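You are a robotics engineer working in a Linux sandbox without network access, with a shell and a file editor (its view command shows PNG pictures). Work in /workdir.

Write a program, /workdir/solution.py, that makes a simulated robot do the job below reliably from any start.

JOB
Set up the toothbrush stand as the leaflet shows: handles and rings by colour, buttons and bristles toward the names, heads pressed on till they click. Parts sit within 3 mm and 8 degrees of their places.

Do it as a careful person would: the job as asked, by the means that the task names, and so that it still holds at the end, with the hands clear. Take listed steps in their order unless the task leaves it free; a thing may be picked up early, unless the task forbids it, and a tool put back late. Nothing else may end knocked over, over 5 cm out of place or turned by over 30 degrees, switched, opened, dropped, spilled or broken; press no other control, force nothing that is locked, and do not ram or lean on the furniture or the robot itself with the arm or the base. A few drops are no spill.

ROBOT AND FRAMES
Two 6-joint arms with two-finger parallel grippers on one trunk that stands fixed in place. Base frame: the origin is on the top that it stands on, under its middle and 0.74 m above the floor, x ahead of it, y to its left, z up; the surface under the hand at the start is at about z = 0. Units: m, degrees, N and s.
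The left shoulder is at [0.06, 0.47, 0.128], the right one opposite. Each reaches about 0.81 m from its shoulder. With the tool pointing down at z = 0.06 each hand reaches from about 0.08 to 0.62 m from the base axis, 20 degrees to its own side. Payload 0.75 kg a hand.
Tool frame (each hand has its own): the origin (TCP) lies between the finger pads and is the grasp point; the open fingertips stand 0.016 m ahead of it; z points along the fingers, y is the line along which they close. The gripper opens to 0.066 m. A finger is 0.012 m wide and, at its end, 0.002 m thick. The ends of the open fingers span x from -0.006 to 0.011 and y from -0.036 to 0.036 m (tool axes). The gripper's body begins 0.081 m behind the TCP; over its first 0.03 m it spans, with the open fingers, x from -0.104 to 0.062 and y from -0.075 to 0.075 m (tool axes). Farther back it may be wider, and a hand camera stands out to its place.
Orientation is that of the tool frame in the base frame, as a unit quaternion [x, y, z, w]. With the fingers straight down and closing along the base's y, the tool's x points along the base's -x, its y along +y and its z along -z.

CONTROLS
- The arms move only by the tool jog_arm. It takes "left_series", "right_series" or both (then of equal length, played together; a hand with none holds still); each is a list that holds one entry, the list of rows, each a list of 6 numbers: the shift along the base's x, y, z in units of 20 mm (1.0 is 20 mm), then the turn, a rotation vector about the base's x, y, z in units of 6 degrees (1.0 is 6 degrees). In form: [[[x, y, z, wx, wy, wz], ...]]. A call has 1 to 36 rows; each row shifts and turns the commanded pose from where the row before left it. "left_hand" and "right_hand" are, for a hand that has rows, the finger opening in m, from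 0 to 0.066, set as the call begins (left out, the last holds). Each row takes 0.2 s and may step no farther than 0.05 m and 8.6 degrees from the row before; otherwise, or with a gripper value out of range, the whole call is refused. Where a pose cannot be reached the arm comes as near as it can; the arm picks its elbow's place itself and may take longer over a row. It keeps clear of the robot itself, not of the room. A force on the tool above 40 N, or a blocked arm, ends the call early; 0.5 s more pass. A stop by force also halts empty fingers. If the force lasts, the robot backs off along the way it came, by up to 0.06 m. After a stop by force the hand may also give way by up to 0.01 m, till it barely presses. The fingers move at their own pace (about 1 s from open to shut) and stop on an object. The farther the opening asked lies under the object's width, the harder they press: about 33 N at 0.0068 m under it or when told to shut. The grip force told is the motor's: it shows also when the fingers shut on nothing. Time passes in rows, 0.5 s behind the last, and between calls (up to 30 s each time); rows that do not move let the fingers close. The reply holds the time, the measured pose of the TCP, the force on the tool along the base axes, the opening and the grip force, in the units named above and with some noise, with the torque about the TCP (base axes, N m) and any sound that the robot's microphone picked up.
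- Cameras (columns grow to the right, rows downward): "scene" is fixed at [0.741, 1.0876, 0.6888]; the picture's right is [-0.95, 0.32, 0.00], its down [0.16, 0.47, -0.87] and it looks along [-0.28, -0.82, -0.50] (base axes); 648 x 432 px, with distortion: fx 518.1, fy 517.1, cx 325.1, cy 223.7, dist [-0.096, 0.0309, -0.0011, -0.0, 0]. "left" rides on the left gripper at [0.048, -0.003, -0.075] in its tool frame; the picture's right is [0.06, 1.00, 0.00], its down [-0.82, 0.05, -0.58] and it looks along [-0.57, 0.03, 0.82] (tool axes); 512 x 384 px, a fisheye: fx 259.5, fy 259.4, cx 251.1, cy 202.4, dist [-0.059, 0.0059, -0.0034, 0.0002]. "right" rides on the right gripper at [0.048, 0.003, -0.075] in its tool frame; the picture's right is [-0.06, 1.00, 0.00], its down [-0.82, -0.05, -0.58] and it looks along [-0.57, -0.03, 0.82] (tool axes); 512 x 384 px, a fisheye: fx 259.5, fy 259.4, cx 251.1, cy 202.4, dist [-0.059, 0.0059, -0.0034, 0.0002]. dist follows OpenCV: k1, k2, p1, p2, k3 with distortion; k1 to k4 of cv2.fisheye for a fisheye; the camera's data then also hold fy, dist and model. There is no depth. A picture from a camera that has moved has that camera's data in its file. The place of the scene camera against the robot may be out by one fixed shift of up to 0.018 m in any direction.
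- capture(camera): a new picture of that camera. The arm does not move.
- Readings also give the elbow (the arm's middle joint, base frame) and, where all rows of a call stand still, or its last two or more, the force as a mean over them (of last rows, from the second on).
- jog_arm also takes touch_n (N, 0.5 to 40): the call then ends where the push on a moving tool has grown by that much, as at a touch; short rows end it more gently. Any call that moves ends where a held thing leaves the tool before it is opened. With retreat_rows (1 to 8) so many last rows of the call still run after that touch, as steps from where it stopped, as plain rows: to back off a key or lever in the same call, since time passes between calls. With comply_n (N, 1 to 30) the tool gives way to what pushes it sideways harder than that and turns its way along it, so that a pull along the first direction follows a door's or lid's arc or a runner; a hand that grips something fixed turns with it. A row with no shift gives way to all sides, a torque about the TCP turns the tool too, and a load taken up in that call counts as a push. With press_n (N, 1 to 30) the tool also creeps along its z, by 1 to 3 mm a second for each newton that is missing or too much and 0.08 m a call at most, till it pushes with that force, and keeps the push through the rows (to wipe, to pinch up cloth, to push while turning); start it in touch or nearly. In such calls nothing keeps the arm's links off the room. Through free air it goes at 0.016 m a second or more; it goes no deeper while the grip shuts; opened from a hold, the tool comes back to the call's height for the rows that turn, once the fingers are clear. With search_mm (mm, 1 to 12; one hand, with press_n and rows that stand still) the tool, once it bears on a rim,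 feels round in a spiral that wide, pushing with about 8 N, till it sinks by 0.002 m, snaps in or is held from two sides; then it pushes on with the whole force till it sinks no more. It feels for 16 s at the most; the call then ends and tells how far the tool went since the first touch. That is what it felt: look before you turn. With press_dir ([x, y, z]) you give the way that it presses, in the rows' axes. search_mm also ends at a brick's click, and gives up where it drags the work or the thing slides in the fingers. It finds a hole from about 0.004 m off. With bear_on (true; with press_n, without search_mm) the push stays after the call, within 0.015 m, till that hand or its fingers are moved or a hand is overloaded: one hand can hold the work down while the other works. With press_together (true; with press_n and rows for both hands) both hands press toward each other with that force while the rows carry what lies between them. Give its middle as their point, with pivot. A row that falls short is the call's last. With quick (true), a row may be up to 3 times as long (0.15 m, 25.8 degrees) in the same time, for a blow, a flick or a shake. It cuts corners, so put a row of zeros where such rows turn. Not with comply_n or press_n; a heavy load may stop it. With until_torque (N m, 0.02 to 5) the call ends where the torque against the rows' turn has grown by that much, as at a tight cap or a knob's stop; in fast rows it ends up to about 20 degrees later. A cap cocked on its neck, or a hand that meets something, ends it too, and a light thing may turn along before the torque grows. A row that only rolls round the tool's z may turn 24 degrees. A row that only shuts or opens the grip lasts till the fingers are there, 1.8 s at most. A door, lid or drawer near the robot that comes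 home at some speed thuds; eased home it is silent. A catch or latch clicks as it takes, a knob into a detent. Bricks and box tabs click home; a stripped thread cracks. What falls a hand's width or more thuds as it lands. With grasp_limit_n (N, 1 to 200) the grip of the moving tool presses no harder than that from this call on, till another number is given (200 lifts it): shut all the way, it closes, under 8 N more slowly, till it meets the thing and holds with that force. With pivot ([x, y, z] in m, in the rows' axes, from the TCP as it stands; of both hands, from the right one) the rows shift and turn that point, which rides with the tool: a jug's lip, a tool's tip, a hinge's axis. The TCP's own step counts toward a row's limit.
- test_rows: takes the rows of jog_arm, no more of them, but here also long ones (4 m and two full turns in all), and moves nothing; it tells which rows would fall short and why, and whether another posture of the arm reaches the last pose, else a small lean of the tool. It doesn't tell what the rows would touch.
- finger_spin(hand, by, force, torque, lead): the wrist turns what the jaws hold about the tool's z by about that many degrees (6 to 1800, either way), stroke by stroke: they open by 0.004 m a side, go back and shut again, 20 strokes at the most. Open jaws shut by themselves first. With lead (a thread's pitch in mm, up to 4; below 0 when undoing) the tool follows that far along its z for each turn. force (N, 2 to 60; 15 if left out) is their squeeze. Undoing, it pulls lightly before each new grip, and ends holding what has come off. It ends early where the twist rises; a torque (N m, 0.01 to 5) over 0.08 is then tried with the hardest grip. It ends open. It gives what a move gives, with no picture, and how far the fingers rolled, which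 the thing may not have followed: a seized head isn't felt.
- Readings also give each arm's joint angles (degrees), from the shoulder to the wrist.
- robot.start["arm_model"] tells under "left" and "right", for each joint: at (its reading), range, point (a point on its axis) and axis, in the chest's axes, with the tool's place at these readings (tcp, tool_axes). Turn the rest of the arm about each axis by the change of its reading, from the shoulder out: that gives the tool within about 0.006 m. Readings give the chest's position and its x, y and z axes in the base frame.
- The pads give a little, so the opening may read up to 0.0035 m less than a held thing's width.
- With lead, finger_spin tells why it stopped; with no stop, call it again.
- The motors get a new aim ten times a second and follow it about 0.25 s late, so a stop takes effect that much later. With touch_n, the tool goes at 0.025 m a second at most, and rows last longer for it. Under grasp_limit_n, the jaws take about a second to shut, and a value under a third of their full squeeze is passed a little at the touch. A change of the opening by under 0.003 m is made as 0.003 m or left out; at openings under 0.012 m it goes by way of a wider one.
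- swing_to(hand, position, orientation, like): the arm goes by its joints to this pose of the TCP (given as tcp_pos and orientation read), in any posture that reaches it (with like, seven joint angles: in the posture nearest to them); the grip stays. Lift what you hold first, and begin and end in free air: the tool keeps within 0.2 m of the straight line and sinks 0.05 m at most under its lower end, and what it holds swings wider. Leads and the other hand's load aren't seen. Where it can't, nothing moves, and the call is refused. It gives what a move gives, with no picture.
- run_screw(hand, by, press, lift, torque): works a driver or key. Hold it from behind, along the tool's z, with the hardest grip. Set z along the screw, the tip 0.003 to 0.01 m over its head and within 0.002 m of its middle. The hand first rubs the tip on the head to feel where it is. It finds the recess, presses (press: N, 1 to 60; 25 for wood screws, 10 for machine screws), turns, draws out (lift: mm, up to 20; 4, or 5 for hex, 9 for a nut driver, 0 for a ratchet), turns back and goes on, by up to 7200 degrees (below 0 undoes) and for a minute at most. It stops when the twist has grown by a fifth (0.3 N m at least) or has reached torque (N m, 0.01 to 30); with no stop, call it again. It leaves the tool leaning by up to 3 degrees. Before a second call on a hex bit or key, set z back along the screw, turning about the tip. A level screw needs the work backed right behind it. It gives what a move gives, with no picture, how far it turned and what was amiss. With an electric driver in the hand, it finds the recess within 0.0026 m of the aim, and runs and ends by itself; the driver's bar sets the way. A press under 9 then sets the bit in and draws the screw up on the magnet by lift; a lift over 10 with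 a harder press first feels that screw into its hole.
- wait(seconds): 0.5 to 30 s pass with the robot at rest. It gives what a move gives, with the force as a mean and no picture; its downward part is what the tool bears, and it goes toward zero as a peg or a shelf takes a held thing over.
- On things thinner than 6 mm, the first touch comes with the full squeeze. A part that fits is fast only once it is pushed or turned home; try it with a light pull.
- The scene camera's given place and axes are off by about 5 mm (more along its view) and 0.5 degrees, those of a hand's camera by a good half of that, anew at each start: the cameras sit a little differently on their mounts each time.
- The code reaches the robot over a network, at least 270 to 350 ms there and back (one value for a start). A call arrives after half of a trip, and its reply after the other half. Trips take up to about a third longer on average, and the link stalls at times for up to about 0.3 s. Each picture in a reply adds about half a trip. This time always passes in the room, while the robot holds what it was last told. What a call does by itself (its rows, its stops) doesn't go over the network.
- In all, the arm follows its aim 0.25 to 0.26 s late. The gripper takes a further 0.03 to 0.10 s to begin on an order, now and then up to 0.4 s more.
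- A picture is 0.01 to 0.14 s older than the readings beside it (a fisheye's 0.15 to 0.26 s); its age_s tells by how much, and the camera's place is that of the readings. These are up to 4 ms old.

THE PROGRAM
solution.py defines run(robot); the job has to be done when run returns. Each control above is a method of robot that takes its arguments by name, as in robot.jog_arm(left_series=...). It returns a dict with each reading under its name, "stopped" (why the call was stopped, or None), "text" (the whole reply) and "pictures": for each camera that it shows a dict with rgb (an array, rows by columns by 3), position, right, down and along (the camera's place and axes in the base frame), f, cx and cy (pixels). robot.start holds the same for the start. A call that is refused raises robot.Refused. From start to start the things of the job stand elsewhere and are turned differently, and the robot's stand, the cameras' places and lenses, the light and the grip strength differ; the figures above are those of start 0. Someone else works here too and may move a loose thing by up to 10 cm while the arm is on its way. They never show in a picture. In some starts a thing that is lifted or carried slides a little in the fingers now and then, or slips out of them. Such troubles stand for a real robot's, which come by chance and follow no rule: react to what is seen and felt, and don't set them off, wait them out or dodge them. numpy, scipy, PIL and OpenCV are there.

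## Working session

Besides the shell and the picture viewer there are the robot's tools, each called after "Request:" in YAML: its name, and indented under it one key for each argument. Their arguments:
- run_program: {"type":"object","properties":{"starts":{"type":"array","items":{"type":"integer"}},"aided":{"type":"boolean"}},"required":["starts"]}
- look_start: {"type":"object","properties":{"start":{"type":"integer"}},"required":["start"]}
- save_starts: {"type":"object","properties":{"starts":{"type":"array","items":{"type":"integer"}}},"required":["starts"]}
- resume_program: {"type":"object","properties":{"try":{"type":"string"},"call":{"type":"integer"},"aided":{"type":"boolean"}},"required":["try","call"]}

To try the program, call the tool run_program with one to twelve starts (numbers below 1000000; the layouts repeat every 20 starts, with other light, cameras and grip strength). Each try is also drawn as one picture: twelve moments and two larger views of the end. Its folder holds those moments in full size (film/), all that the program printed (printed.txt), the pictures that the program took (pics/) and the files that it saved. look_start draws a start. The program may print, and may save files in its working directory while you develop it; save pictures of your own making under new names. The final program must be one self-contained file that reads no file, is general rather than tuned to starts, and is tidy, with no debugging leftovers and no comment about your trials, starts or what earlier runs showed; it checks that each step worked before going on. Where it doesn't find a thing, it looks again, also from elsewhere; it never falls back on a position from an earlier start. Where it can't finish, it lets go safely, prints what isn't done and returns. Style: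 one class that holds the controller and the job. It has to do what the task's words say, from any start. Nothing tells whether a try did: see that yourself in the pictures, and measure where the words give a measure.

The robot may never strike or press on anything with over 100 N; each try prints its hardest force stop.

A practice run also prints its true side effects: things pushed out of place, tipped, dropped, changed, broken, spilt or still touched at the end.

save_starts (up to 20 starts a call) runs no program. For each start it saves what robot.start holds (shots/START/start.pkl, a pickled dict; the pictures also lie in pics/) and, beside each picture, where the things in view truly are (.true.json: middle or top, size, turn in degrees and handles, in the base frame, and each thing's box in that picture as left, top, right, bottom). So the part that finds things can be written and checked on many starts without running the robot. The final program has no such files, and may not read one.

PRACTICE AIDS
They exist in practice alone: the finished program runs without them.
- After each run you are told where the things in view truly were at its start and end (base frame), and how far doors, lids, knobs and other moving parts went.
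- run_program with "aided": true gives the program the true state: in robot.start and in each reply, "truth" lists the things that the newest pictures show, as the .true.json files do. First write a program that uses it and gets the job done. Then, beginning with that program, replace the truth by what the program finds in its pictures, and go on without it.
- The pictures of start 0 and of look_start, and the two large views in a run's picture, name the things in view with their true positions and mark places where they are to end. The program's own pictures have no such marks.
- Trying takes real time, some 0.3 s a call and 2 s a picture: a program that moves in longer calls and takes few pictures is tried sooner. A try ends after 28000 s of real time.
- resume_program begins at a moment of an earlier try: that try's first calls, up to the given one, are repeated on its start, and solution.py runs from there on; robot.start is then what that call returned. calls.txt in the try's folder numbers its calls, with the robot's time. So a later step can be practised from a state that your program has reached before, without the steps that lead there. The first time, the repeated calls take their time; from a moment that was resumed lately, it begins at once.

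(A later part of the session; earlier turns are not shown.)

```bash
cd /workdir && cat src/57_tracking.py
```

```text
    # ------------------------------------------------------------ keeping track of things

    def slides(self, view, part):
        """The likeliest new poses of a held part: turned about the line of the pads, and shifted along their faces."""
        slope = np.stack(np.gradient(cv2.GaussianBlur(view.image, (0, 0), 0.8), axis=(1, 0)), -1)
        across = np.linalg.norm(slope @ about(2, np.arange(8) * np.pi / 8)[:, :2, 0].T.astype(np.float32), axis=2)
        edges = ndimage.maximum_filter(np.clip((across - np.roll(across, 4, -1)) / 4, 0, 1), (3, 3, 1))
        free, tool = 1 - self.hidden_mask(view, part), self.tool(part.hand)
        axis = self.where(part)[:3, 2]
        slip = np.arange(0, SLIP[part.kind], 0.0006)
        down, aside = np.stack(np.meshgrid(np.r_[slip, -slip[1:]], np.arange(-2, 3) * 0.002)).reshape(2, -1)
        shifts, pivot = np.outer(down, axis) + np.outer(aside, np.cross(axis, tool[:3, 1])), PAD - [0, 0, 0.005]
        found = []
        for angle in np.arange(-45, 46, 1.5) * DEG:
            T = tool @ pose(pivot, about(1, angle)) @ pose(-pivot) @ part.T
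            eye = carry(inverse(T), view.T[:3, 3])
            points, along = outline(part.kind, eye, 4 * np.linalg.norm(eye) / view.focal[0])[:2]
            du, dv = (project(view, carry(T, points + 1e-4 * along)) - project(view, carry(T, points))).T
            ways = np.round(np.arctan2(du, -dv) * 8 / np.pi).astype(int) % 8
            uv = project(view, carry(T, points) + shifts[:, None])
            u, v = np.moveaxis(np.round(uv).astype(int).clip(0, np.array(free.shape[::-1]) - 1), -1, 0)
            score = (edges[v, u, ways] * free[v, u]).sum(1) / (free[v, u].sum(1) + 0.2 * len(points) + 1)
            score -= 0.1 * np.abs(angle) + 0.04 * np.abs(down) / SLIP[part.kind] + 20 * np.abs(aside)
            found.append((score.max(), shifted(T, shifts[score.argmax()])))
        return [T for _, T in sorted(found, key=lambda one: -one[0])[:12:2]]

    def find_in_hand(self, view, part):
        """Tells whether a held part has slid between the pads, and notes where to."""
        tool, here, own = self.tool(part.hand), self.where(part), view.name == part.hand
        vague = own and part.kind == 'head'

        def fitted(T, prior):
            fit = self.fit(view, part, T, prior)
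            if not fit:
                return 0, T
            T = nudged(T, fit.nudge)
            telling, turned = 0.1 + (fit.normals[:, 1] * own) ** 2 + (not own), np.linalg.norm(np.cross(T[:3, 2], here[:3, 2]))
            return telling @ fit.good / (telling.sum() + 2) - (0.8 if vague else 0.15) * min(turned, 0.15), T

        unmoved = fitted(here, self.seeming_doubt(view, part))[0]
        part.slid = (unmoved, 0)  # DEV
        if unmoved > (0.45 if vague else 0.7 if own else 0.8):
            return False
        free = np.kron(np.eye(2), tool[:3, :3]) * SLIDE_IN_HAND
        quality, T = max((fitted(T, free @ free.T) for T in [here] + self.slides(view, part)), key=lambda one: one[0])
        part.slid = (unmoved, quality)  # DEV
        if quality < max(unmoved + (0.18 if own else 0.1), 0.55):
            return False
        part.T, part.unsure = inverse(tool) @ T, True
        self.loosen(part, SLIDE_IN_HAND)
        fit = self.fit(view, part, T, self.seeming_doubt(view, part))
        return bool(fit) and self.absorb(view, part, fit)

    def view_from_side(self, part, *wanted):
        """Has the other hand look at a held part that may have slid: its own hand sees poorly how it leans."""
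        if not part.unsure:
            return
        hand, views, fitted = OTHER[part.hand], [], 0
        points = np.tile(carry(self.where(part), np.array([[0.05], [0.3], [0.55]]) * LENGTH[part.kind] * UP), (2, 1))
        normals = unit(np.repeat([1, -1], 3)[:, None] * self.tool(part.hand)[:3, 1] + 0.3 * UP)
        self.loosen(part, SLIDE_UNSEEN)
        for attempt in range(5):
            before = part.T
            view = self.look(hand, points, (0.14, 0.25 + 0.07 * attempt), views=views, skip=[part],
                             normals=normals if attempt < 3 else None)
            if view:
                views.append(view)
                self.track(view, part, *wanted)
                fitted += part.verdict == FITTED
                settled = np.linalg.norm(gap(before, part.T)[:3]) < 0.0025 and not by_stem(part.kind, inverse(part.T))
                if part.verdict == FITTED and (settled or fitted > 1):
                    break
        part.unsure = False
        self.park(hand)

    def measure(self, view, thing):
        """Observes a thing; if the view does not fit, tries whether it has slid a little."""
        if thing.hand:
            return FITTED if self.find_in_hand(view, thing) else self.observe(view, thing)
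        verdict = self.observe(view, thing)
        if verdict in (FITTED, HIDDEN) or thing.kind == 'leaflet':
            return verdict
        kept = self.covariance.copy(), thing.steady
        for scale in (1, 3):
            self.loosen(thing, scale * (SLIDE_IN_SEAT if thing.base and thing.kind != 'ring' else SLIDE_ON_TABLE))
            if self.observe(view, thing, 0.72) == FITTED:
                return FITTED
        self.covariance, thing.steady = kept
        return verdict

    def track(self, view, *wanted):
        """Measures the wanted things and all else that a view shows close by; raises a setback if one is gone."""
        eye = view.T[:3, 3]
        far = [np.linalg.norm(self.where(thing)[:3, 3] - eye) / (0.3 if thing.kind in PROFILES else 0.6) for thing in self.things]
        rank = [(thing.hand != view.name, bool(thing.hand), thing.kind not in SLABS, self.is_worn(thing), thing not in wanted, d)
                for thing, d in zip(self.things, far)]
        for i in sorted(range(len(rank)), key=rank.__getitem__):
            thing = self.things[i]
            thing.verdict = HIDDEN
            if thing.lost or any(base.lost or base.hand for base in self.bases(thing)) or (far[i] > 1 and thing not in wanted):
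                continue
            if thing.hand == view.name and thing.kind == 'head' and not thing.unsure:
                continue
            urgent = thing in wanted or thing.hand or thing.kind in SLABS
            thing.verdict = (self.see_ring if self.is_worn(thing) else self.measure if urgent else self.observe)(view, thing)
            thing.fits += thing.verdict == FITTED
            if thing.verdict == FITTED or (thing.hand and thing.verdict != GONE):
                self.see_facing(view, thing)
            if thing.verdict == GONE and not thing.clicked:
                thing.missed += 3 if thing in wanted and not thing.hand and not self.is_worn(thing) else 1
                thing.unsure = True
            elif thing.verdict == FITTED or (thing.verdict == THERE and not thing.hand):
                thing.missed, thing.excused = 0, False
            if thing.missed > 2 and not thing.hand:
                thing.lost = view.veto = True
        if view.veto:
            self.views = [kept for kept in self.views if kept.veto]
            raise Setback('something is not where it was')

    @staticmethod
    def is_worn(thing):
        return thing.kind == 'ring' and thing.base is thing.holder

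    def see_facing(self, view, thing):
        if thing.kind in FACED and tilt_of(self.where(thing)) < 15 * DEG:
            (self.see_button if thing.kind == 'handle' else self.see_bristles)(view, thing)

    def check(self, hand, *wanted):
        self.track(self.capture(hand), *wanted)

    def features(self, thing):
        """Points of a thing that a view of it should show."""
        if thing.kind == 'stand':
            return carry(thing.T, np.c_[HOLE_X, np.zeros(5), np.full(5, 0.034)])
        if thing.kind in SLABS:
            return carry(thing.T, box_corners(SLABS[thing.kind] * [0.5, 0.5, 1])[1::2] + 0.004 * UP)
        if self.is_worn(thing):
            return self.features(thing.holder)
        return carry(thing.T, np.array([0.35, 0.7, 1.0])[:, None] * LENGTH[thing.kind] * UP)

    def facing_features(self, part):
        """Points and normals of the places where a part may show which way it faces."""
        if part.kind == 'head':
            return carry(part.T, [[0, 0, 0.092], [0, 0, 0.094]]), np.array([UP, UP])
        angles = np.zeros(1) if part.facing else np.arange(0, 360, 45) * DEG
        radial = np.c_[np.sin(angles), -np.cos(angles), 0 * angles]
        return carry(part.T, 0.017 * radial + BUTTON_Z * UP), unit(radial + 0.35 * UP) @ part.T[:3, :3].T

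    def hands_for(self, point):
        return sorted(HANDS, key=lambda hand: abs(np.linalg.norm(point - SHOULDER[hand]) - 0.35))

    def study(self, part):
        """Looks at a part from close by, till two views agree on where it is and which way it faces."""
        views, hands = [], self.hands_for(part.T[:3, 3])
        worn, seated = self.is_worn(part), part.base is part.holder
        unsettled = part.kind == 'ring' and not worn
        for attempt in range(12):
            facing = part.kind in FACED and tilt_of(part.T) < 15 * DEG and part.facing < 2 + seated
            if part.fits > (not worn) and not facing and not unsettled:
                return
            points, normals = self.facing_features(part) if facing and attempt % 4 < 3 else (self.features(part), None)
            view = self.look(hands[attempt // 4 % 2], points, (0.12, 0.2 + 0.01 * attempt), views=views, normals=normals,
                             skip=self.riders(part.holder if worn else part) * (normals is None))
            if view is None:
                continue
            views.append(view)
            self.track(view, part, *[part.holder] * worn)
            if len(views) in (2, 5) and not seated and (unsettled or not part.fits):
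                unsettled = False
                if not self.find(part, views):
                    raise Setback(f'the {part.name} is not where it seemed to be')
                part.fits = sum(self.observe(seen, part) == FITTED for seen in views)
            if facing and part.kind == 'head' and not part.facing and len(views) > 1:
                self.face_head(views, part)
        part.fits += seated and not part.missed
        if not part.fits:
            part.lost = True
            raise Setback(f'the {part.name} cannot be made out')

    def confirm(self, thing):
        """Looks whether a thing is still where it was."""
        views = []
        for hand in np.repeat(self.hands_for(thing.T[:3, 3]), 2):
            view = self.look(str(hand), self.features(thing), (0.2, 0.38), views=views)
            if view:
                views.append(view)
                self.track(view, thing)
                if thing.verdict == FITTED:
                    return
        thing.lost = True

    def locate(self):
        """Looks for what is lost: first at what it sat on, then round where it was last, then all over the table."""
        for thing in self.things:
            if thing.lost and thing.base and not thing.excused and not self.bases(thing)[-1].lost:
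                thing.excused = True
                self.confirm(self.bases(thing)[-1])
        for attempt in range(10):
            lost = [thing for thing in self.things if thing.lost and thing not in self.given_up]
            if lost and self.views:
                self.find_all([thing for thing in lost if not any(base in lost for base in self.bases(thing))], self.views)
                lost = [thing for thing in lost if thing.lost]
            self.ceiling = max([HEIGHTS[thing.kind] for thing in lost], default=0)
            if not lost:
                return
            last, points = lost[0].T[:3, 3], self.table_points(0.04)
            close = np.linalg.norm((points - last)[:, :2], axis=1) < 0.1 + 0.04 * attempt
            points = points[close] if attempt < 6 and last[2] > -0.5 and close.any() else self.table_points(0.07)
            for hand in self.hands_for(last)[:1 + (attempt > 1)]:
                view = self.look(hand, points, (0.22, 0.4) if attempt < 4 else (0.3, 0.55), views=self.views)
                if view and not self.stand.lost:
                    self.observe(view, self.stand)
            if attempt == 2:
                self.capture('scene')
        self.given_up += lost
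        self.ceiling = 0

    def survey(self):
        """Lifts the hands, looks the table over from above, and sets both arms by the stand."""
        for hand in HANDS:
            self.fingers(hand, OPEN)
            self.rise(hand, HEIGHTS['leaflet'] + 0.05)
        for hand in HANDS:
            self.park(hand)
            self.fit_fingers(self.capture(hand))
        self.views = []
        self.find_table([self.capture('scene')])
        for attempt in range(6):
            place, score = max((self.search(self.stand, [view]) for view in self.views), key=lambda found: found[1])
            points = self.table_points(0.06)
            points = points[(np.abs(points[:, 1]) < 0.5) & (points[:, 0] > -0.1)]
            if score > FOUND['stand']:
                points = np.vstack([points[np.abs(points[:, 0] - place[0, 3]) < 0.3],
                                    carry(place, np.linspace([-0.16, 0, 0.035], [0.16, 0, 0.035], 40))])
            for hand in HANDS:
                for _ in range(1 if attempt else 3):
                    view = self.look(hand, points, (0.35, 0.6), views=[view for view in self.views if view.name == hand])
                    if view:
                        self.fit_fingers(view)
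            agreed = [view.name for view in self.find_stand(self.views)]
            if all(hand in agreed for hand in HANDS):
                break
        if self.stand.lost:
            raise Setback('the stand cannot be found')
        self.find_table(self.views)
        self.locate()
        heads = [head for head in self.heads if head.base is self.board]
        if sum(carry(inverse(self.board.T), head.T[:3, 3])[0] for head in heads) < 0:
            self.spin(self.board, np.pi, 0)
        for head in heads:
            self.spin(head, yaw_of(self.board.T) - yaw_of(head.T), 10 * DEG)

    def calibrate(self, hand):
        """Looks at the stand from several sides, which tells what is wrong in the arm's readings."""
        views = []
        for _ in range(4):
            view = self.look(hand, self.features(self.stand), (0.16, 0.3), views=views)
            if view:
                views.append(view)
                self.fit_fingers(view)
                self.track(view, self.stand)
```

```bash
cd /workdir && cat src/60_planning.py src/80_job.py
```

```text
    # ------------------------------------------------------------ choosing the hand, the grip and the way

    def goal(self, part):
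        """The pose in which a part sits in its place; buttons and bristles face as the stand does."""
        T = part.holder.T @ pose(part.seat)
        return T @ upright((0, 0, 0), yaw_of(self.stand.T) - yaw_of(T))

    def offset(self, part):
        """Where a part is against its goal: aside, above, its lean and its turn."""
        T = inverse(self.goal(part)) @ self.where(part)
        return np.hypot(T[0, 3], T[1, 3]), T[2, 3], tilt_of(T), yaw_of(T) * (part.kind in FACED)

    def engaged(self, part, slack=0.004):
        """Whether a part is in its hole or on its shaft."""
        aside, above, lean, _ = self.offset(part)
        return part.clicked or (aside < slack and above < ENTRY[part.kind] - 0.004 and lean < 12 * DEG)

    def room_at(self, hand, part, q, opening):
        skip = [part] + (self.riders(part.holder) if part.holder.kind == 'handle' else [])
        return self.clearance(hand, q, opening, skip=skip, grasping=True)

    def merit(self, hand, part, tools, lenience=0.0, most=np.inf):
        """How well a hand can work on a part at these tool poses: up to 1.5, and -9 where it cannot.

        In each row of poses only so many of those within reach are weighed.
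        """
        flat = tools.reshape(-1, 4, 4)
        q, above = backward(hand, flat), backward(hand, shifted(flat, HOVER * UP))
        lenience = max(lenience, 3 * DEG * (part.hand == hand or self.setbacks > 2))
        ease = np.minimum(self.ease(hand, q), self.ease(hand, above)) + lenience
        merit = np.full(len(flat), -9.0)
        reached = np.atleast_1d(((ease > 0) & (np.abs(q - above).max(1) < 35 * DEG)).reshape(tools.shape[:-2]))
        reached = np.flatnonzero(reached & (reached.cumsum(-1) <= most))
        for chosen in np.array_split(reached, len(reached) // 400 + 1) if len(reached) else ():
            room = self.room_at(hand, part, np.vstack([q[chosen], above[chosen]]), OPENINGS[part.kind]).reshape(2, -1).min(0)
            good = (np.clip(room / 0.015, 0, 1) + np.clip(ease[chosen] / (24 * DEG), 0.05, 0.5)) * np.clip(room / 0.005, 0.2, 1)
            merit[chosen] = np.where(room > (-0.001 if lenience else 0.001), good, -9)
        return merit.reshape(tools.shape[:-2])

    def goal_merit(self, hand, part, G):
        """For each grasp: the merit of bringing the part to its goal with it, and that goal."""
        goals = self.goal(part) @ SPINS[:1 if part.kind in FACED else None]
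        merit = self.merit(hand, part, goals[:, None] @ G)
        return merit.max(0), goals[merit.argmax(0)]

    def spots(self, part, hand, n=400):
        """Free places on the table where a hand may put a part down for a new grip, and how cramped each is."""
        points = self.table_points(0.01, 0.06) * [1, 1, 0.5]
        reach = [np.linalg.norm(points - SHOULDER[one], axis=1) for one in HANDS]
        points = points[(reach[HANDS.index(hand)] < 0.74) & (np.min(reach, 0) > 0.2)]
        room = self.distances(hand, points, [part], 0) - PROFILES[part.kind][:, 0].max() - 0.015
        cramped = np.clip(1 - room / 0.06, 0, 1) + 0.5 * ~self.on_table(points, 0.12) + 1.5 * (points[:, 0] < 0.15)
        liking = (room > 0) * np.exp(-cramped - np.linalg.norm(points - self.goal(part)[:3, 3], axis=1) / 0.15)
        chosen = self.random.choice(len(points), n, p=liking / liking.sum())
        return upright(points[chosen] * [1, 1, 0], self.random.uniform(-np.pi, np.pi, n)), cramped[chosen]

    def onward_merit(self, part, spots):
        """For each spot: the merit of the best way to bring the part from there to its goal."""
        G, _, against = grasps(part.kind, np.eye(4))
        best = np.full(len(spots), -9.0)
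        for hand in HANDS:
            there = self.goal_merit(hand, part, G)[0]
            chosen = np.argsort(against - there + self.random.uniform(0, 0.5, len(G)))[:np.clip((there > 0).sum(), 1, 200)]
            merit = np.minimum(self.merit(hand, part, spots[:, None] @ G[chosen], most=12), there[chosen])
            best = np.maximum(best, (merit - against[chosen]).max(1))
        return best

    def starts(self, part):
        """The ways in which a part may be held, hand by hand."""
        if part.hand:
            return [Record(hand=part.hand, T=part.T, G=inverse(part.T)[None], width=[None], against=np.zeros(1), merit=np.ones(1))]
        found = []
        for T in [part.T] + [part.T @ RING_FLIPPED] * int(part.kind == 'ring' and tilt_of(part.T) > 70 * DEG):
            G, width, against = grasps(part.kind, T)
            for hand in HANDS:
                merit = self.merit(hand, part, T @ G)
                ok = merit > 0
                if ok.any():
                    found.append(Record(hand=hand, T=T, G=G[ok], width=width[ok], against=against[ok], merit=merit[ok]))
        return found

    @staticmethod
    def new_plan(start, i, worth, target, seated, final):
        return Record(worth=worth, hand=start.hand, T=start.T, G=start.G[i], width=start.width[i], target=target,
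                      seated=seated, final=final)

    def direct_plan(self, part, start, whim=0.0):
        merit, goals = self.goal_merit(start.hand, part, start.G)
        worth = np.sort([merit, start.merit], 0).T @ [0.8, 0.2] - start.against + whim * self.random.random(len(merit))
        return self.new_plan(start, worth.argmax(), worth.max(), goals[worth.argmax()], True, True)

    def relay_plan(self, part, start, whim, to_goal):
        """The best way to leave a part for a new grip: on the table, or loosely in its seat and turned any way."""
        order = np.argsort(start.against - start.merit + self.random.uniform(0, 0.1 + whim, len(start.G)))
        chosen = order[np.sort(np.unique(start.G[order, 2].round(3), axis=0, return_index=True)[1])]
        G, (spots, cramped) = start.G[chosen], self.spots(part, start.hand)
        seats = self.goal(part) @ SPINS[:None if to_goal and part.kind in FACED else 0]
        spots, cramped = np.vstack([spots, seats]), np.r_[cramped, np.full(len(seats), 0.5)]
        seated = np.arange(len(spots)) >= len(spots) - len(seats)
        targets = spots[:, None] @ leaning(part.kind, G)
        worth = np.minimum(self.merit(start.hand, part, targets @ G, most=8), start.merit[chosen]) - start.against[chosen]
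        # A head that is held low on its stem stands poorly by itself.
        cramped = cramped[:, None] + 1.5 * np.outer(~seated, by_stem(part.kind, G))
        picked = np.arange(len(spots)), (worth - 0.4 * cramped).argmax(1)
        kept = np.argsort(-np.minimum(worth[picked], 0.3) - 0.3 * seated + self.random.uniform(0, 0.3, len(spots)))[:150]
        total = np.minimum(worth[picked][kept], np.maximum(self.onward_merit(part, spots[kept]), -2)) - 0.4 * cramped[picked][kept]
        i = kept[total.argmax()]
        return self.new_plan(start, chosen[picked[1][i]], total.max() - 0.3, targets[picked][i], seated[i], False)

    def plan(self, part, whim=0.0, to_goal=True):
        """The best next move of a part: to its goal, or to where another grip gets it there.

        whim adds chance to the choice, so that what has failed is not simply done again.
        """
        starts = self.starts(part)
        plans = [self.direct_plan(part, start, whim) for start in starts if to_goal and self.is_known(part)]
        for start in [] if part.clicked else starts * 3:
            if any(plan.worth > (0 if part.hand else 0.3) for plan in plans if plan.final or start is starts[0]):
                break
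            plans.append(self.relay_plan(part, start, whim, to_goal and self.is_seen(part)))
        best = max(plans, key=lambda plan: plan.worth, default=None)
        if not best or best.worth < -4:
            raise Setback(f'no way to handle the {part.name}')
        return best

    def pair_heads(self, handles):
        """Gives each loose head that one of these handles to which it is brought most easily."""
        loose = [head for head in self.heads if head.base is not head.holder]
        free = [head.holder for head in loose]
        worth = np.zeros((len(loose), len(free)))
        for row, head in zip(worth, loose):
            starts = [] if head.lost else self.starts(head)
            by_relay = max([(start.merit - start.against).max() for start in starts], default=0) - 1
            for k, head.holder in enumerate(free):
                row[k] = max([self.direct_plan(head, start).worth for start in starts] + [by_relay])
        for i, k in zip(*linear_sum_assignment(worth, maximize=True)):
            loose[i].holder = free[k]
        self.heads.sort(key=lambda head: handles.index(head.holder))

    # ------------------------------------------------------------ the job

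    @staticmethod
    def is_seen(part):
        return part.fits > 0 and part.missed < 3

    def is_known(self, part):
        return self.is_seen(part) and (part.facing > 1 or part.kind not in FACED)

    def in_place(self, part):
        if part.lost or part.hand or part.holder.lost or not self.is_known(part):
            return False
        aside, above, lean, turned = self.offset(part)
        seated = part.clicked if part.kind == 'head' else aside < 0.0025 and above < 0.0025 and lean < 5 * DEG
        return seated and abs(turned) < 5 * DEG

    def is_due(self, part):
        """Whether all is in place that has to be there before this part."""
        if part.holder is self.stand:
            return True
        return self.in_place(part.holder) and (part.kind == 'ring' or self.in_place(self.rings[self.handles.index(part.holder)]))

    def persist(self, step, *arguments, tries=4):
        """Repeats a step after setbacks; tells whether it came to its end."""
        troubled = False
        for _ in range(tries):
            try:
                if troubled:
                    self.recover()
                step(*arguments)
                return True
            except (Setback, ValueError) as setback:
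                self.note(setback)
                troubled = True
                self.setbacks += 1
        return False

    def note(self, setback):
        print('Setback:', setback)

    def bring(self, part):
        """Works on a part till it is seen in its place."""
        for _ in range(6):
            self.locate()
            if part.lost or part.holder.lost:
                return
            whim = min(0.15 * self.setbacks, 1)
            if not part.hand:
                self.study(part)
                if self.in_place(part):
                    return
                self.pick(part, self.plan(part, whim))
            plan = self.plan(part, whim, to_goal=part.tries < 2)
            if plan.seated:
                self.fit_in(part, plan.target, plan.final)
            else:
                self.set_down(part, plan.target)

    def put_aside(self, part):
        """Frees the hand of a part that could not be brought to its place."""
        if part.hand and self.engaged(part, 0.008):
            self.let_go(part, self.where(part), SLIDE_IN_SEAT, part.holder)
        elif part.hand:
            self.set_down(part, self.plan(part, 1, to_goal=False).target, forced=True)

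    def inspect(self, handle):
        """Looks anew at the button of a handle in its place, since later work may have turned it."""
        self.locate()
        if self.in_place(handle):
            handle.facing = 2
            self.loosen(handle, SLIDE_IN_SEAT * [0.3, 0.3, 0.1, 0.3, 0.3, 2])
            self.study(handle)

    def steps(self):
        """The parts, step by step as the leaflet lists them; within a step the far places come first."""
        worker = SHOULDER[self.hands_for(self.stand.T[:3, 3])[0]]
        handles = sorted(self.handles, key=lambda handle: -np.linalg.norm(self.goal(handle)[:3, 3] - worker))
        for head, handle in zip(self.heads, handles):
            head.holder, head.seat = handle, HEAD_SEAT * UP
        return [handles, [self.rings[self.handles.index(handle)] for handle in handles], self.heads, [self.cup]]

    def assemble(self, steps):
        for step in steps:
            if step is self.heads:
                self.persist(self.pair_heads, steps[0])
            for attempt, part in product(range(3), step):
                if self.is_due(part) and not self.in_place(part):
                    self.setbacks = 2 * attempt
                    self.given_up = [thing for thing in self.given_up if thing is not part]
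                    for arm in self.arms.values():
                        arm.barred = []
                    self.persist(self.bring, part, tries=6)
                    self.persist(self.put_aside, part, tries=6)
                    if part.hand:
                        return

    def do_job(self):
        if not self.persist(self.survey):
            print('Nothing is done: the stand cannot be found.')
            return
        for hand in HANDS:
            self.persist(self.calibrate, hand)
        steps = self.steps()
        self.assemble(steps)
        for handle in self.handles:
            self.persist(self.inspect, handle)
        self.assemble(steps)
        for hand in HANDS:
            self.persist(self.park, hand)
        for part in sum(steps, []):
            if not self.in_place(part):
                print('Not done:', part.name, '' if part.holder is self.stand else 'on the ' + part.holder.name)


def run(robot):
    ToothbrushJob(robot).do_job()
```

```bash
cd /workdir && cat src/70_handling.py; cat dev/only_heads.py dev/trace.py dev/aid.py dev/lib.py
```

```text
    # ------------------------------------------------------------ taking and putting

    def open_round(self, hand, part, tool):
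        """Opens the fingers to pass a part at this pose of the tool; wider than they must where there is room."""
        narrow = OPENINGS[part.kind][1]
        wide = min(narrow + 0.009, OPEN)
        roomy = self.room_at(hand, part, backward(hand, tool), wide)[0] > 0.006
        self.fingers(hand, wide if roomy or by_stem(part.kind, inverse(part.T) @ tool) else narrow)

    def pick(self, part, plan):
        """Takes a part as planned, and lifts it unless it only needs turning or pushing where it sits."""
        hand, kind, arm = plan.hand, part.kind, self.arms[plan.hand]
        part.T = plan.T
        grip = (carry(plan.G, PAD) * UP).clip(0, LENGTH[kind])
        planned = shifted(part.T @ plan.G, -carry(part.T, grip))

        def tool_at(height):
            return shifted(planned, carry(part.T, grip) + height * UP)

        self.park(OTHER[hand])
        self.open_round(hand, part, tool_at(0))
        high = backward(hand, tool_at(2 * HOVER))
        if self.ease(hand, high) > 0 and self.clearance(hand, high, arm.opening)[0] > 0.012:
            self.go_to_posture(hand, high)
            self.check(hand, part)
        self.travel(hand, tool_at(HOVER))
        self.check(hand, part)
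        self.confirm_way(part, hand, tool_at(0))
        self.line(hand, tool_at(0.012))
        self.check(hand, part)
        self.line(hand, tool_at(0.002))
        self.settle(hand, tool_at(0), tolerance=0.0007)
        stays = part.clicked or (plan.final and self.engaged(part) and abs(self.offset(part)[3]) < 30 * DEG)
        self.fingers(hand, 0, SQUEEZE[kind])
        self.views = []
        if abs(arm.opening + 0.0015 - plan.width) > 0.004:
            part.fits = 0
            self.loosen(part, 2 * SLIDE_ON_TABLE)
            raise Setback(f'the grip on the {part.name} is amiss')
        if part.base:
            self.loosen(part.base, 0.4 * SLIDE_ON_TABLE)
        self.attach(part, hand, grip)
        if not stays:
            self.line(hand, shifted(self.tool(hand), HOVER * UP), touching=True)
        self.check(hand, part)

    def let_go(self, part, T, spread, base=None):
        """Eases off, opens and lifts the hand; the part is then looked for at T."""
        hand, arm = part.hand, self.arms[part.hand]
        self.line(hand, self.tool(hand), touching=True)
        arm.load, self.views = None, []
        self.relocate(part, T, spread, base)
        part.fits, part.facing = 0, min(part.facing, 2)
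        self.open_round(hand, part, self.tool(hand))
        self.line(hand, shifted(self.tool(hand), HOVER * UP), touching=True)
        self.check(hand)

    def set_down(self, part, target, forced=False):
        """Puts the held part on the table, unless that was only for want of knowing how it is held."""
        hand, unknown = part.hand, not self.is_known(part)

        def tool_at(height):
            return shifted(target, height * UP) @ inverse(part.T)

        self.park(OTHER[hand])
        if self.engaged(part, 0.008):
            self.back_off(part)
        self.travel(hand, tool_at(HOVER))
        self.check(hand)
        self.view_from_side(part)
        if unknown and self.is_known(part) and not forced:
            return
        self.confirm_way(part, hand, tool_at(0))
        seen = self.is_seen(part)
        if seen:
            self.line(hand, tool_at(0.012), part.T[:3, 3])
            self.check(hand)
            self.settle(hand, tool_at(0.004), part.T[:3, 3], 0.002)
        for height in (-0.003, -0.006, -0.009) if seen else np.arange(0.03, -0.02, -0.005):
            self.line(hand, tool_at(height), part.T[:3, 3], step=0.002, touching=True)
            held_up = self.miss(hand, tool_at(height), part.T[:3, 3])[2]
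            if (held_up > 0.0018 and lowest(part.kind, self.where(part)) < 0.001) or (held_up > 0.005 and not seen):
                break
        T, falls = self.where(part), tilt_of(target) > DEG
        spread = 0.005 if falls else 0.0015
        self.let_go(part, upright(carry(T, 0.004 * UP) * [1, 1, 0], yaw_of(T)), [spread, spread, 0.0002, 0.002, 0.002, 2 * DEG])

    def confirm_way(self, part, hand, tool):
        if self.merit(hand, part, tool, 4 * DEG) < 0:
            raise Setback(f'no room to work on the {part.name}')

    def fit_in(self, part, target, final):
        """Brings the held part into its seat and lets it go there; a head is pressed on only if that is final."""
        hand, kind, holder = part.hand, part.kind, part.holder
        spin = upright((0, 0, 0), yaw_of(target) - yaw_of(self.goal(part)))
        loosely = kind == 'head' and not final

        def tool_at(height, aside=np.zeros(3)):
            height = max(height, HEAD_CATCH + 0.002) if loosely else height
            return shifted(self.goal(part) @ spin @ pose(height * UP), aside) @ inverse(part.T)

        self.park(OTHER[hand])
        part.tries += 1
        if self.engaged(part, 0.008):
            aside = self.aside(part) / 2
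            self.line(hand, tool_at(self.offset(part)[1] + 0.001, aside), part.T[:3, 3], touching=True)
        else:
            self.aim_at_seat(part, backward(hand, tool_at(HOVER)))
            self.travel(hand, tool_at(HOVER))
            self.check_hold(part)
            self.confirm_way(part, hand, tool_at(0))
            self.line(hand, tool_at(ENTRY[kind] + 0.008), part.T[:3, 3])
            aside = self.feel_in(part, tool_at)
        if not loosely:
            self.press_home(part, tool_at, aside)
        if kind == 'head' and not part.clicked and (final or not 0 < self.offset(part)[1] < HEAD_CATCH + 0.007):
            self.back_off(part)
            raise Setback('the head does not go on')
        self.loosen(self.stand, 0.4 * SLIDE_ON_TABLE)
        if holder is not self.stand:
            self.loosen(holder, 0.3 * SLIDE_IN_SEAT)
        _, above, _, turned = self.offset(part)
        stuck = min(above, HEAD_CATCH) * (above > 0.003 and kind == 'head' and not part.clicked)
        self.let_go(part, self.goal(part) @ upright(stuck * UP, turned), [0.0003, 0.0003, 0.0012, 0.5 * DEG, 0.5 * DEG, 1.5 * DEG], holder)

    def back_off(self, part):
        """Lifts a held part just clear of its seat."""
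        rise = max(ENTRY[part.kind] + 0.005 - self.offset(part)[1], 0.003)
        self.line(part.hand, shifted(self.tool(part.hand), rise * UP), part.T[:3, 3], touching=True)

    def aside(self, part):
        return (self.where(part) - self.goal(part))[:3, 3] * [1, 1, 0]

    def aim_at_seat(self, part, near):
        """Measures the hole or the shaft from postures close to the one in which the part will go there."""
        holder, views, fitted = part.holder, [], 0
        points = carry(self.goal(part), [[x, y, 0.024] for x, y in ((0, 0), (0.02, 0), (-0.02, 0), (0, 0.02), (0, -0.02))])
        if holder is not self.stand:
            points = carry(holder.T, np.array([[0.07], [0.1], [0.13], [0.146]]) * UP)
        for attempt in range(6):
            view = self.look(part.hand, points, (0.13, 0.22 + 0.03 * attempt), near=near, views=views,
                             skip=self.riders(holder) * (holder is not self.stand))
            if view:
                views.append(view)
                self.track(view, holder)
                fitted += holder.verdict == FITTED
            if fitted > (part.kind != 'handle'):
                return
        if not fitted:
            holder.lost = True
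            raise Setback(f'the {holder.name} cannot be made out')

    def feel_in(self, part, tool_at):
        """Lowers the part lightly at the likeliest place of its seat till it sinks in; tells where that was."""
        hand, entry, play = part.hand, ENTRY[part.kind], PLAY[part.kind]
        guesses = np.c_[self.random.normal(0, 1, (500, 2)) * self.random.choice([0.0008, 0.002], (500, 1)), np.zeros(500)]
        catches = np.exp(-0.5 * np.square(guesses[:, None] - guesses).sum(-1) / (play ** 2 + 0.0004 ** 2))
        belief, aside = np.ones(len(guesses)), np.zeros(3)
        for poke in range(12):
            part.unsure |= part.kind == 'head' and poke % 4 == 3
            self.check_hold(part)
            self.settle(hand, tool_at(entry + 0.003, aside), part.T[:3, 3], 0.0003 + 0.3 * play)
            aimed = self.aside(part)
            self.line(hand, tool_at(entry - 0.005, aside), part.T[:3, 3], step=0.002, touching=True)
            tried = self.aside(part)
            if self.offset(part)[1] < entry - 0.002 and self.push_down(part, tool_at, tried) < 0.002:
                return tried
            if self.engaged(part, 0.008):
                self.check_hold(part)
                if self.engaged(part, 0.008):
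                    return tried / 2
            if poke and self.offset(part)[1] > entry + 0.004:
                raise Setback(f'something is in the {part.name}\'s way')
            belief *= 1 - 0.75 * np.exp(-0.5 * np.square(guesses - np.linspace(aimed, tried, 6)[:, None]).sum(2).min(0) / play ** 2)
            aside = guesses[(catches @ belief).argmax()]
            self.back_off(part)
        raise Setback(f'the {part.name} does not go in')

    def check_hold(self, part):
        """Looks whether a part that is close to its seat still sits in the fingers as it did."""
        self.check(part.hand, part.holder)
        self.view_from_side(part, part.holder)
        if not self.is_seen(part):
            raise Setback(f'the {part.name} has moved in the fingers')

    def push_down(self, part, tool_at, aside, force=0):
        """Lowers a part that has entered its seat as far as it slides; tells how high over the seat it stays."""
        above = self.offset(part)[1]
        for _ in range(6):
            self.line(part.hand, tool_at(max(above - 0.007, -0.002), aside), part.T[:3, 3], step=0.002, force=force, touching=True)
            before, above = above, self.offset(part)[1]
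            if above < 0.0003 or above > before - 0.0012:
                break
        return above

    def press_home(self, part, tool_at, aside):
        """Presses harder and harder till the part is on its seat; a head, till it clicks."""
        for force in range(0, PRESS[part.kind] + 1, 4):
            if part.clicked or self.offset(part)[1] < (-0.003 if part.kind == 'head' else 0.0015):
                return
            self.push_down(part, tool_at, aside, force + 8 * (part.kind == 'head'))

    def recover(self):
        """After a setback: notes what has dropped, opens empty hands and lifts them off the work."""
        for hand, arm in self.arms.items():
            part = arm.load
            if self.has_dropped(hand):
                self.relocate(part, pose(self.where(part)[:3, 3] * [1, 1, 0]), np.zeros(6), None)
                part.lost, arm.load, self.views = True, None, []
            if not arm.load and self.reading[hand + '_finger_force'] > 3:
                self.fingers(hand, arm.opening + 0.02)
            if self.clearance(hand, self.true_joints(hand), arm.opening, self.load_of(hand))[0] < 0.01 and not (
                    arm.load and self.engaged(part, 0.008)):
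                self.rise(hand, self.tool(hand)[2, 3] + 0.03)
def _only(self):
    self.persist(self.survey)
    for hand in HANDS: self.persist(self.calibrate, hand)
    self.steps()
    def one(part):
        self.locate()
        if not part.hand:
            self.study(part); self.pick(part, self.plan(part, 0, to_goal=False))
        self.set_down(part, self.plan(part, 0, to_goal=False).target, forced=True)
    for k, part in enumerate(self.heads):
        if k == 2: GRIPS['head'] = GRIPS['head'][1:]
        self.persist(one, part, tries=2)
ToothbrushJob.do_job = _only


# ---- dev: tracing of the whole job
import functools, traceback, os, copy
def _truth_for(job, thing):
    L = [t for t in job.robot.last_truth if kind_of(t) == thing.kind and (thing.kind not in ('handle', 'ring') or t['name'].startswith(thing.hue))]
    c = carry(job.where(thing), [0, 0, LENGTH.get(thing.kind, 0) / 2])
    return min(L, key=lambda t: np.linalg.norm(np.array(t['centre']) - c), default=None), c
def _err(job, thing):
    t, c = _truth_for(job, thing); T = job.where(thing)
    if not t: return ''
    if thing.kind == 'head': c = carry(T, [0, -.0025, .04])
    if thing.kind in SLABS: c = carry(T, [0, 0, SLABS[thing.kind][2] / 2])
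    if thing.kind == 'handle': c = carry(T, [0, 0, .074])
    if thing.kind == 'leaflet': c = c + .133 * UP
    s = 'e%s' % ((c - t['centre']) * 1e3).round().astype(int).tolist()
    if thing.kind in FACED + ('stand',): s += 'y%.0f' % (wrap(yaw_of(T) - t['yaw'] * DEG) / DEG)
    if t['tilt'] > 1 or tilt_of(T) > 2 * DEG: s += 't%.0f/%d' % (tilt_of(T) / DEG, t['tilt'])
    return s.replace(' ', '')
def _short(job, t): return (t.hue[0] if t.kind in ('handle', 'ring') else '') + t.kind[:4] + (str(job.heads.index(t)) if t.kind == 'head' else '') + '*' * bool(t.hand)
def _arg(job, a):
    if isinstance(a, str): return a
    if isinstance(a, Record) and hasattr(a, 'kind'): return _short(job, a)
    return ''
def _wrap(name, after=None):
    inner = getattr(ToothbrushJob, name)
    def f(job, *a, **k):
        if not after: LOG('%d [%ds] %s' % (len(job.robot.log), time.time() - _T0, name), *[_arg(job, x) for x in a])
        r = inner(job, *a, **k)
        if after: after(job, r, *a, **k)
        return r
    setattr(ToothbrushJob, name, f)
_T0 = time.time(); _N = [0]
for _n in ('survey', 'calibrate', 'bring', 'study', 'pick', 'let_go', 'set_down', 'fit_in', 'feel_in', 'press_home', 'recover', 'put_aside', 'confirm'): _wrap(_n)
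def _plan(job, p, part, *a, **k):
    LOG('   plan', _short(job, part), p.hand, 'final' if p.final else 'perch' if p.seated else 'relay %s' % p.target[:2, 3].round(3), 'pitch', round(np.arccos(np.clip(-p.G[2, 2], -1, 1)) / DEG * (-1 if p.G[2, 0] > 0 else 1)), 'w', p.width, 'worth %.2f' % p.worth)
_wrap('plan', _plan)
_wrap('find', lambda job, r, t, views: LOG('   find', _short(job, t), r, len(views), 'score %.2f' % job._score, t.T[:3, 3].round(3), _err(job, t) if r else ''))
_wrap('search', lambda job, r, *a: setattr(job, '_score', r[1]))
def _facing(job, r, view, t, miss, spread): job._faces.append('%s:%+.0f~%.1f%s' % (_short(job, t), miss / DEG, spread / DEG, '' if r else '!'))
_wrap('take_facing', _facing)
_wrap('face_head', lambda job, r, views, h: LOG('   face_head %.2f' % r, _err(job, h)))
def _snap(job, camera):
    _N[0] += 1; os.makedirs('states', exist_ok=True)
    arms = {h: Record(**{k: v for k, v in vars(a).items() if k != 'view'}) for h, a in job.arms.items()}
    S = {k: v for k, v in vars(job).items() if k not in ('robot', 'views', 'arms', 'reading')}; S['arms'] = arms; S['reading'] = {k: v for k, v in job.reading.items() if k != 'pictures'}
    pic = dict(job.robot.picture); pic['rgb'] = cv2.imencode('.png', np.asarray(pic['rgb']))[1]
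    pickle.dump(dict(state=S, cam=camera, picture=pic, truth=job.robot.last_truth, call=len(job.robot.log)), open('states/%03d.pkl' % _N[0], 'wb'))
_wrap('capture', lambda job, v, camera: _snap(job, camera))
_track = ToothbrushJob.track
def _tracked(job, view, *wanted):
    job._faces = []
    for t in job.things: t.report = (); t.slid = None
    try: _track(job, view, *wanted)
    finally:
        out = []
        for t in job.things:
            if t.verdict != HIDDEN or t in wanted or t.hand:
                main = t in wanted or t.hand or t.kind == 'stand' or t.verdict == GONE
                rep = ','.join('%.2f' % x if i < 3 else '%d' % x for i, x in enumerate(t.report))
                out.append('%s:%s' % (_short(job, t), t.verdict[0].upper()) + ('(%s)%s' % (rep, _err(job, t)) if main else '') + ('q%.2f/%.2f' % t.slid if t.slid else ''))
        LOG('   #%d %s' % (_N[0], view.name[0]), *out, *job._faces)
ToothbrushJob.track = _tracked
def _line(job, r, hand, T, point=PAD, step=0, force=0, touching=False, **k):
    part = job.arms[hand].load
    if touching and part and job.offset(part)[0] < .01:
        o = job.offset(part); LOG('      %d touch F%d aside %s above %.1f lean %.1f yaw %.1f miss %s' % (len(job.robot.log), force, (job.aside(part)[:2] * 1e3).round(1), o[1] * 1e3, o[2] / DEG, o[3] / DEG, (job.miss(hand, T, point) * 1e3).round(1)), job.reading[hand + '_ft_force'], job.reading[hand + '_gripper_width'])
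_wrap('line', _line)
_wrap('fingers', lambda job, r, hand, w, *a: w == 0 and LOG('   shut', job.arms[hand].opening, job.reading[hand + '_finger_force']))
_study = ToothbrushJob.study
def _studied(job, part):
    _study(job, part); LOG('   in_place', _short(job, part), job.in_place(part), (np.array(job.offset(part)) * [1e3, 1e3, 57.3, 57.3]).round(1), part.facing, _err(job, part))
ToothbrushJob.study = _studied
class Abort(BaseException): pass
_SB = []
def _note(job, e):
    LOG('SETBACK', len(job.robot.log), e); _SB.append(str(e)[:40])
    if not isinstance(e, Setback): LOG(traceback.format_exc()); _SB.append('EXC')
    if len(_SB) > MAX_SETBACKS: raise Abort
ToothbrushJob.note = _note
MAX_SETBACKS = 16
def run(robot):
    robot = Tap(robot); job = ToothbrushJob(robot); job._faces = []
    try: job.do_job()
    except Abort: print('aborted')
    except Exception:
        LOG(traceback.format_exc()); print(traceback.format_exc()[-300:])
    LOG('END', len(robot.log), _N[0], '%ds' % (time.time() - _T0)); print(len(robot.log), _N[0], '%ds' % (time.time() - _T0), _SB[:6])
    pickle.dump(robot.log, open('log.pkl', 'wb'))


# ================= development only =================
import pickle, sys, time
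np.set_printoptions(precision=4, suppress=True, linewidth=170)
class Tap:
    def __init__(s, robot):
        s.r = robot; s.start = robot.start; s.Refused = robot.Refused; s.log = []; s.truth = {}; s.note(robot.start); s.tag = ''
        if len(s.start.get('pictures') or {}) < 3:
            s.start = dict(robot.wait(seconds=.5)); s.start['pictures'] = {}; s.start['truth'] = []
            for c in ('scene', 'left', 'right'):
                r = robot.capture(camera=c); s.start['pictures'][c] = r['pictures'][c]
                s.start['truth'] += [t for t in r.get('truth', []) if not any(o['name'] == t['name'] and o['centre'] == t['centre'] for o in s.start['truth'])]
    def note(s, r):
        s.last_truth = r.get('truth', [])
    def __getattr__(s, name):
        def f(**kw):
            r = getattr(s.r, name)(**kw); s.log.append((name, kw, {k: v for k, v in r.items() if k != 'pictures'}, s.tag))
            if 'truth' in r: s.note(r)
            if name == 'capture': s.picture = r['pictures'][kw['camera']]
            if name == 'jog_arm':
                extra = [l for l in r['text'].split('\n') if not l.startswith(('clock', 'left_', 'right_', 'chest', 'left joints allow', 'right joints allow', 'stops so far', 'hardest press'))]
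                if extra: LOG('   TEXT', len(s.log), extra)
            return r
        return f
_logf = open('trace.txt', 'w')
def LOG(*a):
    print(*a, file=_logf, flush=True)
KIND = {'stand': 'stand', 'handle block': 'block', 'peg board': 'board', 'leaflet': 'leaflet', 'brush handle': 'handle', 'marker ring': 'ring', 'brush head': 'head', 'rinse cup': 'cup'}
def kind_of(t):
    return next((v for k, v in KIND.items() if t['name'].endswith(k)), None)
def from_truth(job, truth):
    for t in truth:
        k = kind_of(t)
        if not k: continue
        c = np.array(t['centre']); c[2] = t['foot_top_z'][0]; T = upright(c, t['yaw'] * DEG)
        if k == 'head': T = T @ pose([0, 0.0025, 0])
        job.reset(job.new_thing(k, t['name'].split()[0] if k in ('handle', 'ring') else None), T, [.0005, .0005, .0001, .001, .001, .006])
    kinds = [t.kind for t in job.things]
    if 'block' not in kinds:
        H = [t for t in job.things if t.kind == 'handle']; P = np.array([t.T[:3, 3] for t in H]); d = np.linalg.svd(P - P.mean(0))[2][0]
        job.reset(job.new_thing('block'), upright(P.mean(0) * [1, 1, 0], np.arctan2(d[1], d[0]) + np.pi / 2), [.002] * 6)
    if 'board' not in kinds:
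        H = [t for t in job.things if t.kind == 'head']; P = np.array([t.T[:3, 3] for t in H])
        job.reset(job.new_thing('board'), upright(P.mean(0) * [1, 1, 0], yaw_of(H[0].T)) @ pose([-0.028, 0, 0]), [.002] * 6)
def tr(job, name, near=None):
    L = [t for t in job.robot.last_truth if name in t['name']]
    if near is not None: L = sorted(L, key=lambda t: np.linalg.norm(np.array(t['centre']) - near))[:1]
    return [(t['centre'], t['yaw'], t['tilt'], t['foot_top_z']) for t in L]
MM = np.array([1e3, 1e3, 1e3, 57.3, 57.3, 57.3])
import os,sys,pickle,json,glob,time
import numpy as np
_src=''.join(open(f).read() for f in sorted(glob.glob('/workdir/src/*.py')))+open('/workdir/dev/aid.py').read().replace("open('trace.txt', 'w')","sys.stdout")
_f='/tmp/_sol%d.py'%(hash(_src)%1000*0+os.getpid()%4); open(_f,'w').write(_src)
exec(compile(_src,_f,'exec'))
def start_of(i): return pickle.load(open(f'/workdir/shots/{i}/start.pkl','rb'))
def truth_of(i,cams=('scene','left','right')):
    out=[]
    for c in cams:
        for t in json.load(open(f'/workdir/shots/{i}/pics/000_{c}.true.json'))['things']:
            if not any(t['name']==o['name'] and t['centre']==o['centre'] for o in out): out.append(t)
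    return out
def job_of(i):
    class R: start=start_of(i); Refused=Exception
    return ToothbrushJob(R)
def save(path,img): cv2.imwrite(path,np.clip(img,0,255).astype(np.uint8)[...,::-1])
def tile(ims,c):
    h=max(i.shape[0] for i in ims); w=max(i.shape[1] for i in ims)
    ims=[np.pad(i,((0,h-i.shape[0]),(0,w-i.shape[1]),(0,0))) for i in ims]
    ims+= [np.zeros_like(ims[0])]*(-len(ims)%c)
    return np.vstack([np.hstack(ims[k:k+c]) for k in range(0,len(ims),c)])
def label(im,s):
    im=np.ascontiguousarray(np.clip(im,0,255).astype(np.uint8)); cv2.putText(im,str(s),(3,13),0,.45,(255,255,0),1,cv2.LINE_AA); return im
def shot_view(s):
    v=Record(name=s['cam'],image=s['image'].astype(np.float32),T=s['T'],focal=s['focal'],centre=s['centre'],dist=s['dist'],fisheye=s['fisheye'])
    v.blocked=np.zeros(v.image.shape[:2],np.uint8); v.depth=v.blocked+9.; return v
def zoom(v,c,half,z,pts=()):
    x0,y0=int(c[0]-half[0]),int(c[1]-half[1])
    M=np.array([[z,0,-x0*z+(z-1)/2],[0,z,-y0*z+(z-1)/2]],float)
    im=cv2.warpAffine(np.clip(v.image,0,255).astype(np.uint8),M,(int(2*half[0]*z),int(2*half[1]*z)),flags=cv2.INTER_CUBIC)
    for uv,col in pts:
        for p in np.reshape(uv,(-1,2)):
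            q=M@np.r_[p,1]
            if np.abs(q).max()<5000: cv2.circle(im,(int(q[0]*8),int(q[1]*8)),8,col,-1,cv2.LINE_AA,3)
    return im
def outline_px(v,kind,T,px=2.5):
    eye=carry(inverse(T),v.T[:3,3]); return project(v,carry(T,outline(kind,eye,px*np.linalg.norm(eye)/v.focal[0])[0]))
def rect(v,T,half,z0,z1,res,grid=.005,facing=None):
    eye=carry(inverse(T),v.T[:3,3]); b=np.arctan2(eye[1],eye[0]) if facing is None else facing; side=np.array([-np.sin(b),np.cos(b),0])
    u=np.arange(-half,half,res); z=np.arange(z1,z0,-res)
    im=sample(v.image,project(v,carry(T,u[None,:,None]*side+z[:,None,None]*UP))); im=np.ascontiguousarray(np.clip(im*255/np.percentile(im,99.5),0,255).astype(np.uint8))
    for k in np.arange(np.ceil(z0/grid),z1/grid):
        r=int(round((z1-k*grid)/res)); im[min(r,len(im)-1),::4]=(255,0,0)
        if k%2==0: cv2.putText(im,'%d'%round(k*grid*1e3),(0,r),0,.4,(255,255,0))
    for k in np.arange(-2,3): 
        c=int(round((half+k*grid)/res))
        if 0<=c<im.shape[1]: im[::4,c]=(255,0,0)
    return im
def shots(run): return pickle.load(open(f'/workdir/runs/{run}/log.pkl','rb'))['shots']
def fake_job(s):
    """a job whose arm stands as in this shot, with exact camera"""
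    job=job_of(8); h=s['cam']; a=job.arms[h]; a.q=backward(h,s['tool']); a.opening=s['opening']; a.mount=inverse(s['tool'])@s['T']
    job.arms[HANDS[h=='left']].q=PARKED; job.covariance*=1e-3; T=s['T']
    v=job.new_view(h,dict(rgb=s['image'],position=T[:3,3],right=T[:3,0],down=T[:3,1],along=T[:3,2],f=s['focal'][0],fy=s['focal'][1],cx=s['centre'][0],cy=s['centre'][1],dist=s['dist'],model='fisheye'))
    return job,v
def kind_name(n): return n.split()[-1]
RECS=sorted(glob.glob('/workdir/runs/01[46]_start*/rec.pkl'))
def merged(lists):
    out=[]
    for L in lists:
        for t in L:
            if kind_of(t) and not any(t['name']==o['name'] and np.linalg.norm(np.subtract(t['centre'],o['centre']))<.01 for o in out): out.append(t)
    return out
def layout_truth(i):
    L=[truth_of(k) for k in (i%20,i%20+40)]
    for f in RECS:
        if int(f.split('start')[1].split('/')[0])%20==i%20: d=pickle.load(open(f,'rb')); L+=[x['truth'] for x in d['rec']]
    return merged(L)
def rec_job(f):
    d=pickle.load(open(f,'rb'))
    class R: start=d['start']; Refused=Exception
    return ToothbrushJob(R),d['rec']
def replay(job,x):
    for h,(q,o) in x['stances'].items(): job.arms[h].q,job.arms[h].opening=q,o
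    return job.new_view(x['cam'],x['picture'])
LT=pickle.load(open('/workdir/dev/layouts.pkl','rb'))
def true_things(i):
    j=job_of(8); j.things=[]; from_truth(j,LT[i%20]); return j.things
def err(t,T,i):
    c=carry(T,[0,0,LENGTH.get(t.kind,0)/2]); L=[o for o in true_things(i) if o.name==t.name]
    if not L: return 'tilt %.0f at %s (no truth)'%(tilt_of(T)/DEG,c.round(3))
    o=min(L,key=lambda o:np.linalg.norm((o.T[:3,3]-c)[:2])); y=wrap(yaw_of(T)-yaw_of(o.T))
    if t.kind in('block','board'): y=wrap(2*y)/2
    return '%.0fmm'%(np.linalg.norm((o.T[:3,3]-c)[:2])*1e3)+(' y%.0f'%(y/DEG) if t.kind not in PROFILES else ' t%.0f'%(tilt_of(T)/DEG)*int(tilt_of(T)>0))
def draw_things(job,v,z=1):
    pts=[]
    for t in job.things:
        if t.lost: continue
        if t.kind=='leaflet': pts.append((project(v,carry(t.T,np.vstack([stroke(a,b,.01)[0] for a,b in zip(LEAFLET,np.roll(LEAFLET,1,0))]))),(255,0,0)))
        else: pts.append((outline_px(v,t.kind,job.where(t),4),(255,0,0) if t.kind in SLABS else (0,255,0)))
    h,w=v.image.shape[:2]; return zoom(v,(w/2,h/2),(w/2,h/2),z,pts)
def restore(run,n):
    """job and view at picture n of a run (state as it was just after the capture)"""
    S=pickle.load(open(f'/workdir/runs/{run}/states/{n:03d}.pkl','rb'))
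    job=job_of(8); job.__dict__.update(S['state']); job.views=[]; job.overhang=.04; job.setbacks=0; [setattr(t,"steady",getattr(t,"steady",0)) for t in job.things]; [setattr(a,k,getattr(a,k,[])) for a in (*job.arms.values(),job.scene) for k in ("trail","barred","blues")]; [setattr(t,k,getattr(t,k,False)) for t in job.things for k in ("excused","unsure","tries")]
    for a in job.arms.values(): a.view=None
    pic=dict(S['picture']); pic['rgb']=cv2.imdecode(pic['rgb'],1)
    v=job.new_view(S['cam'],pic); job.truth=S['truth']; return job,v
```

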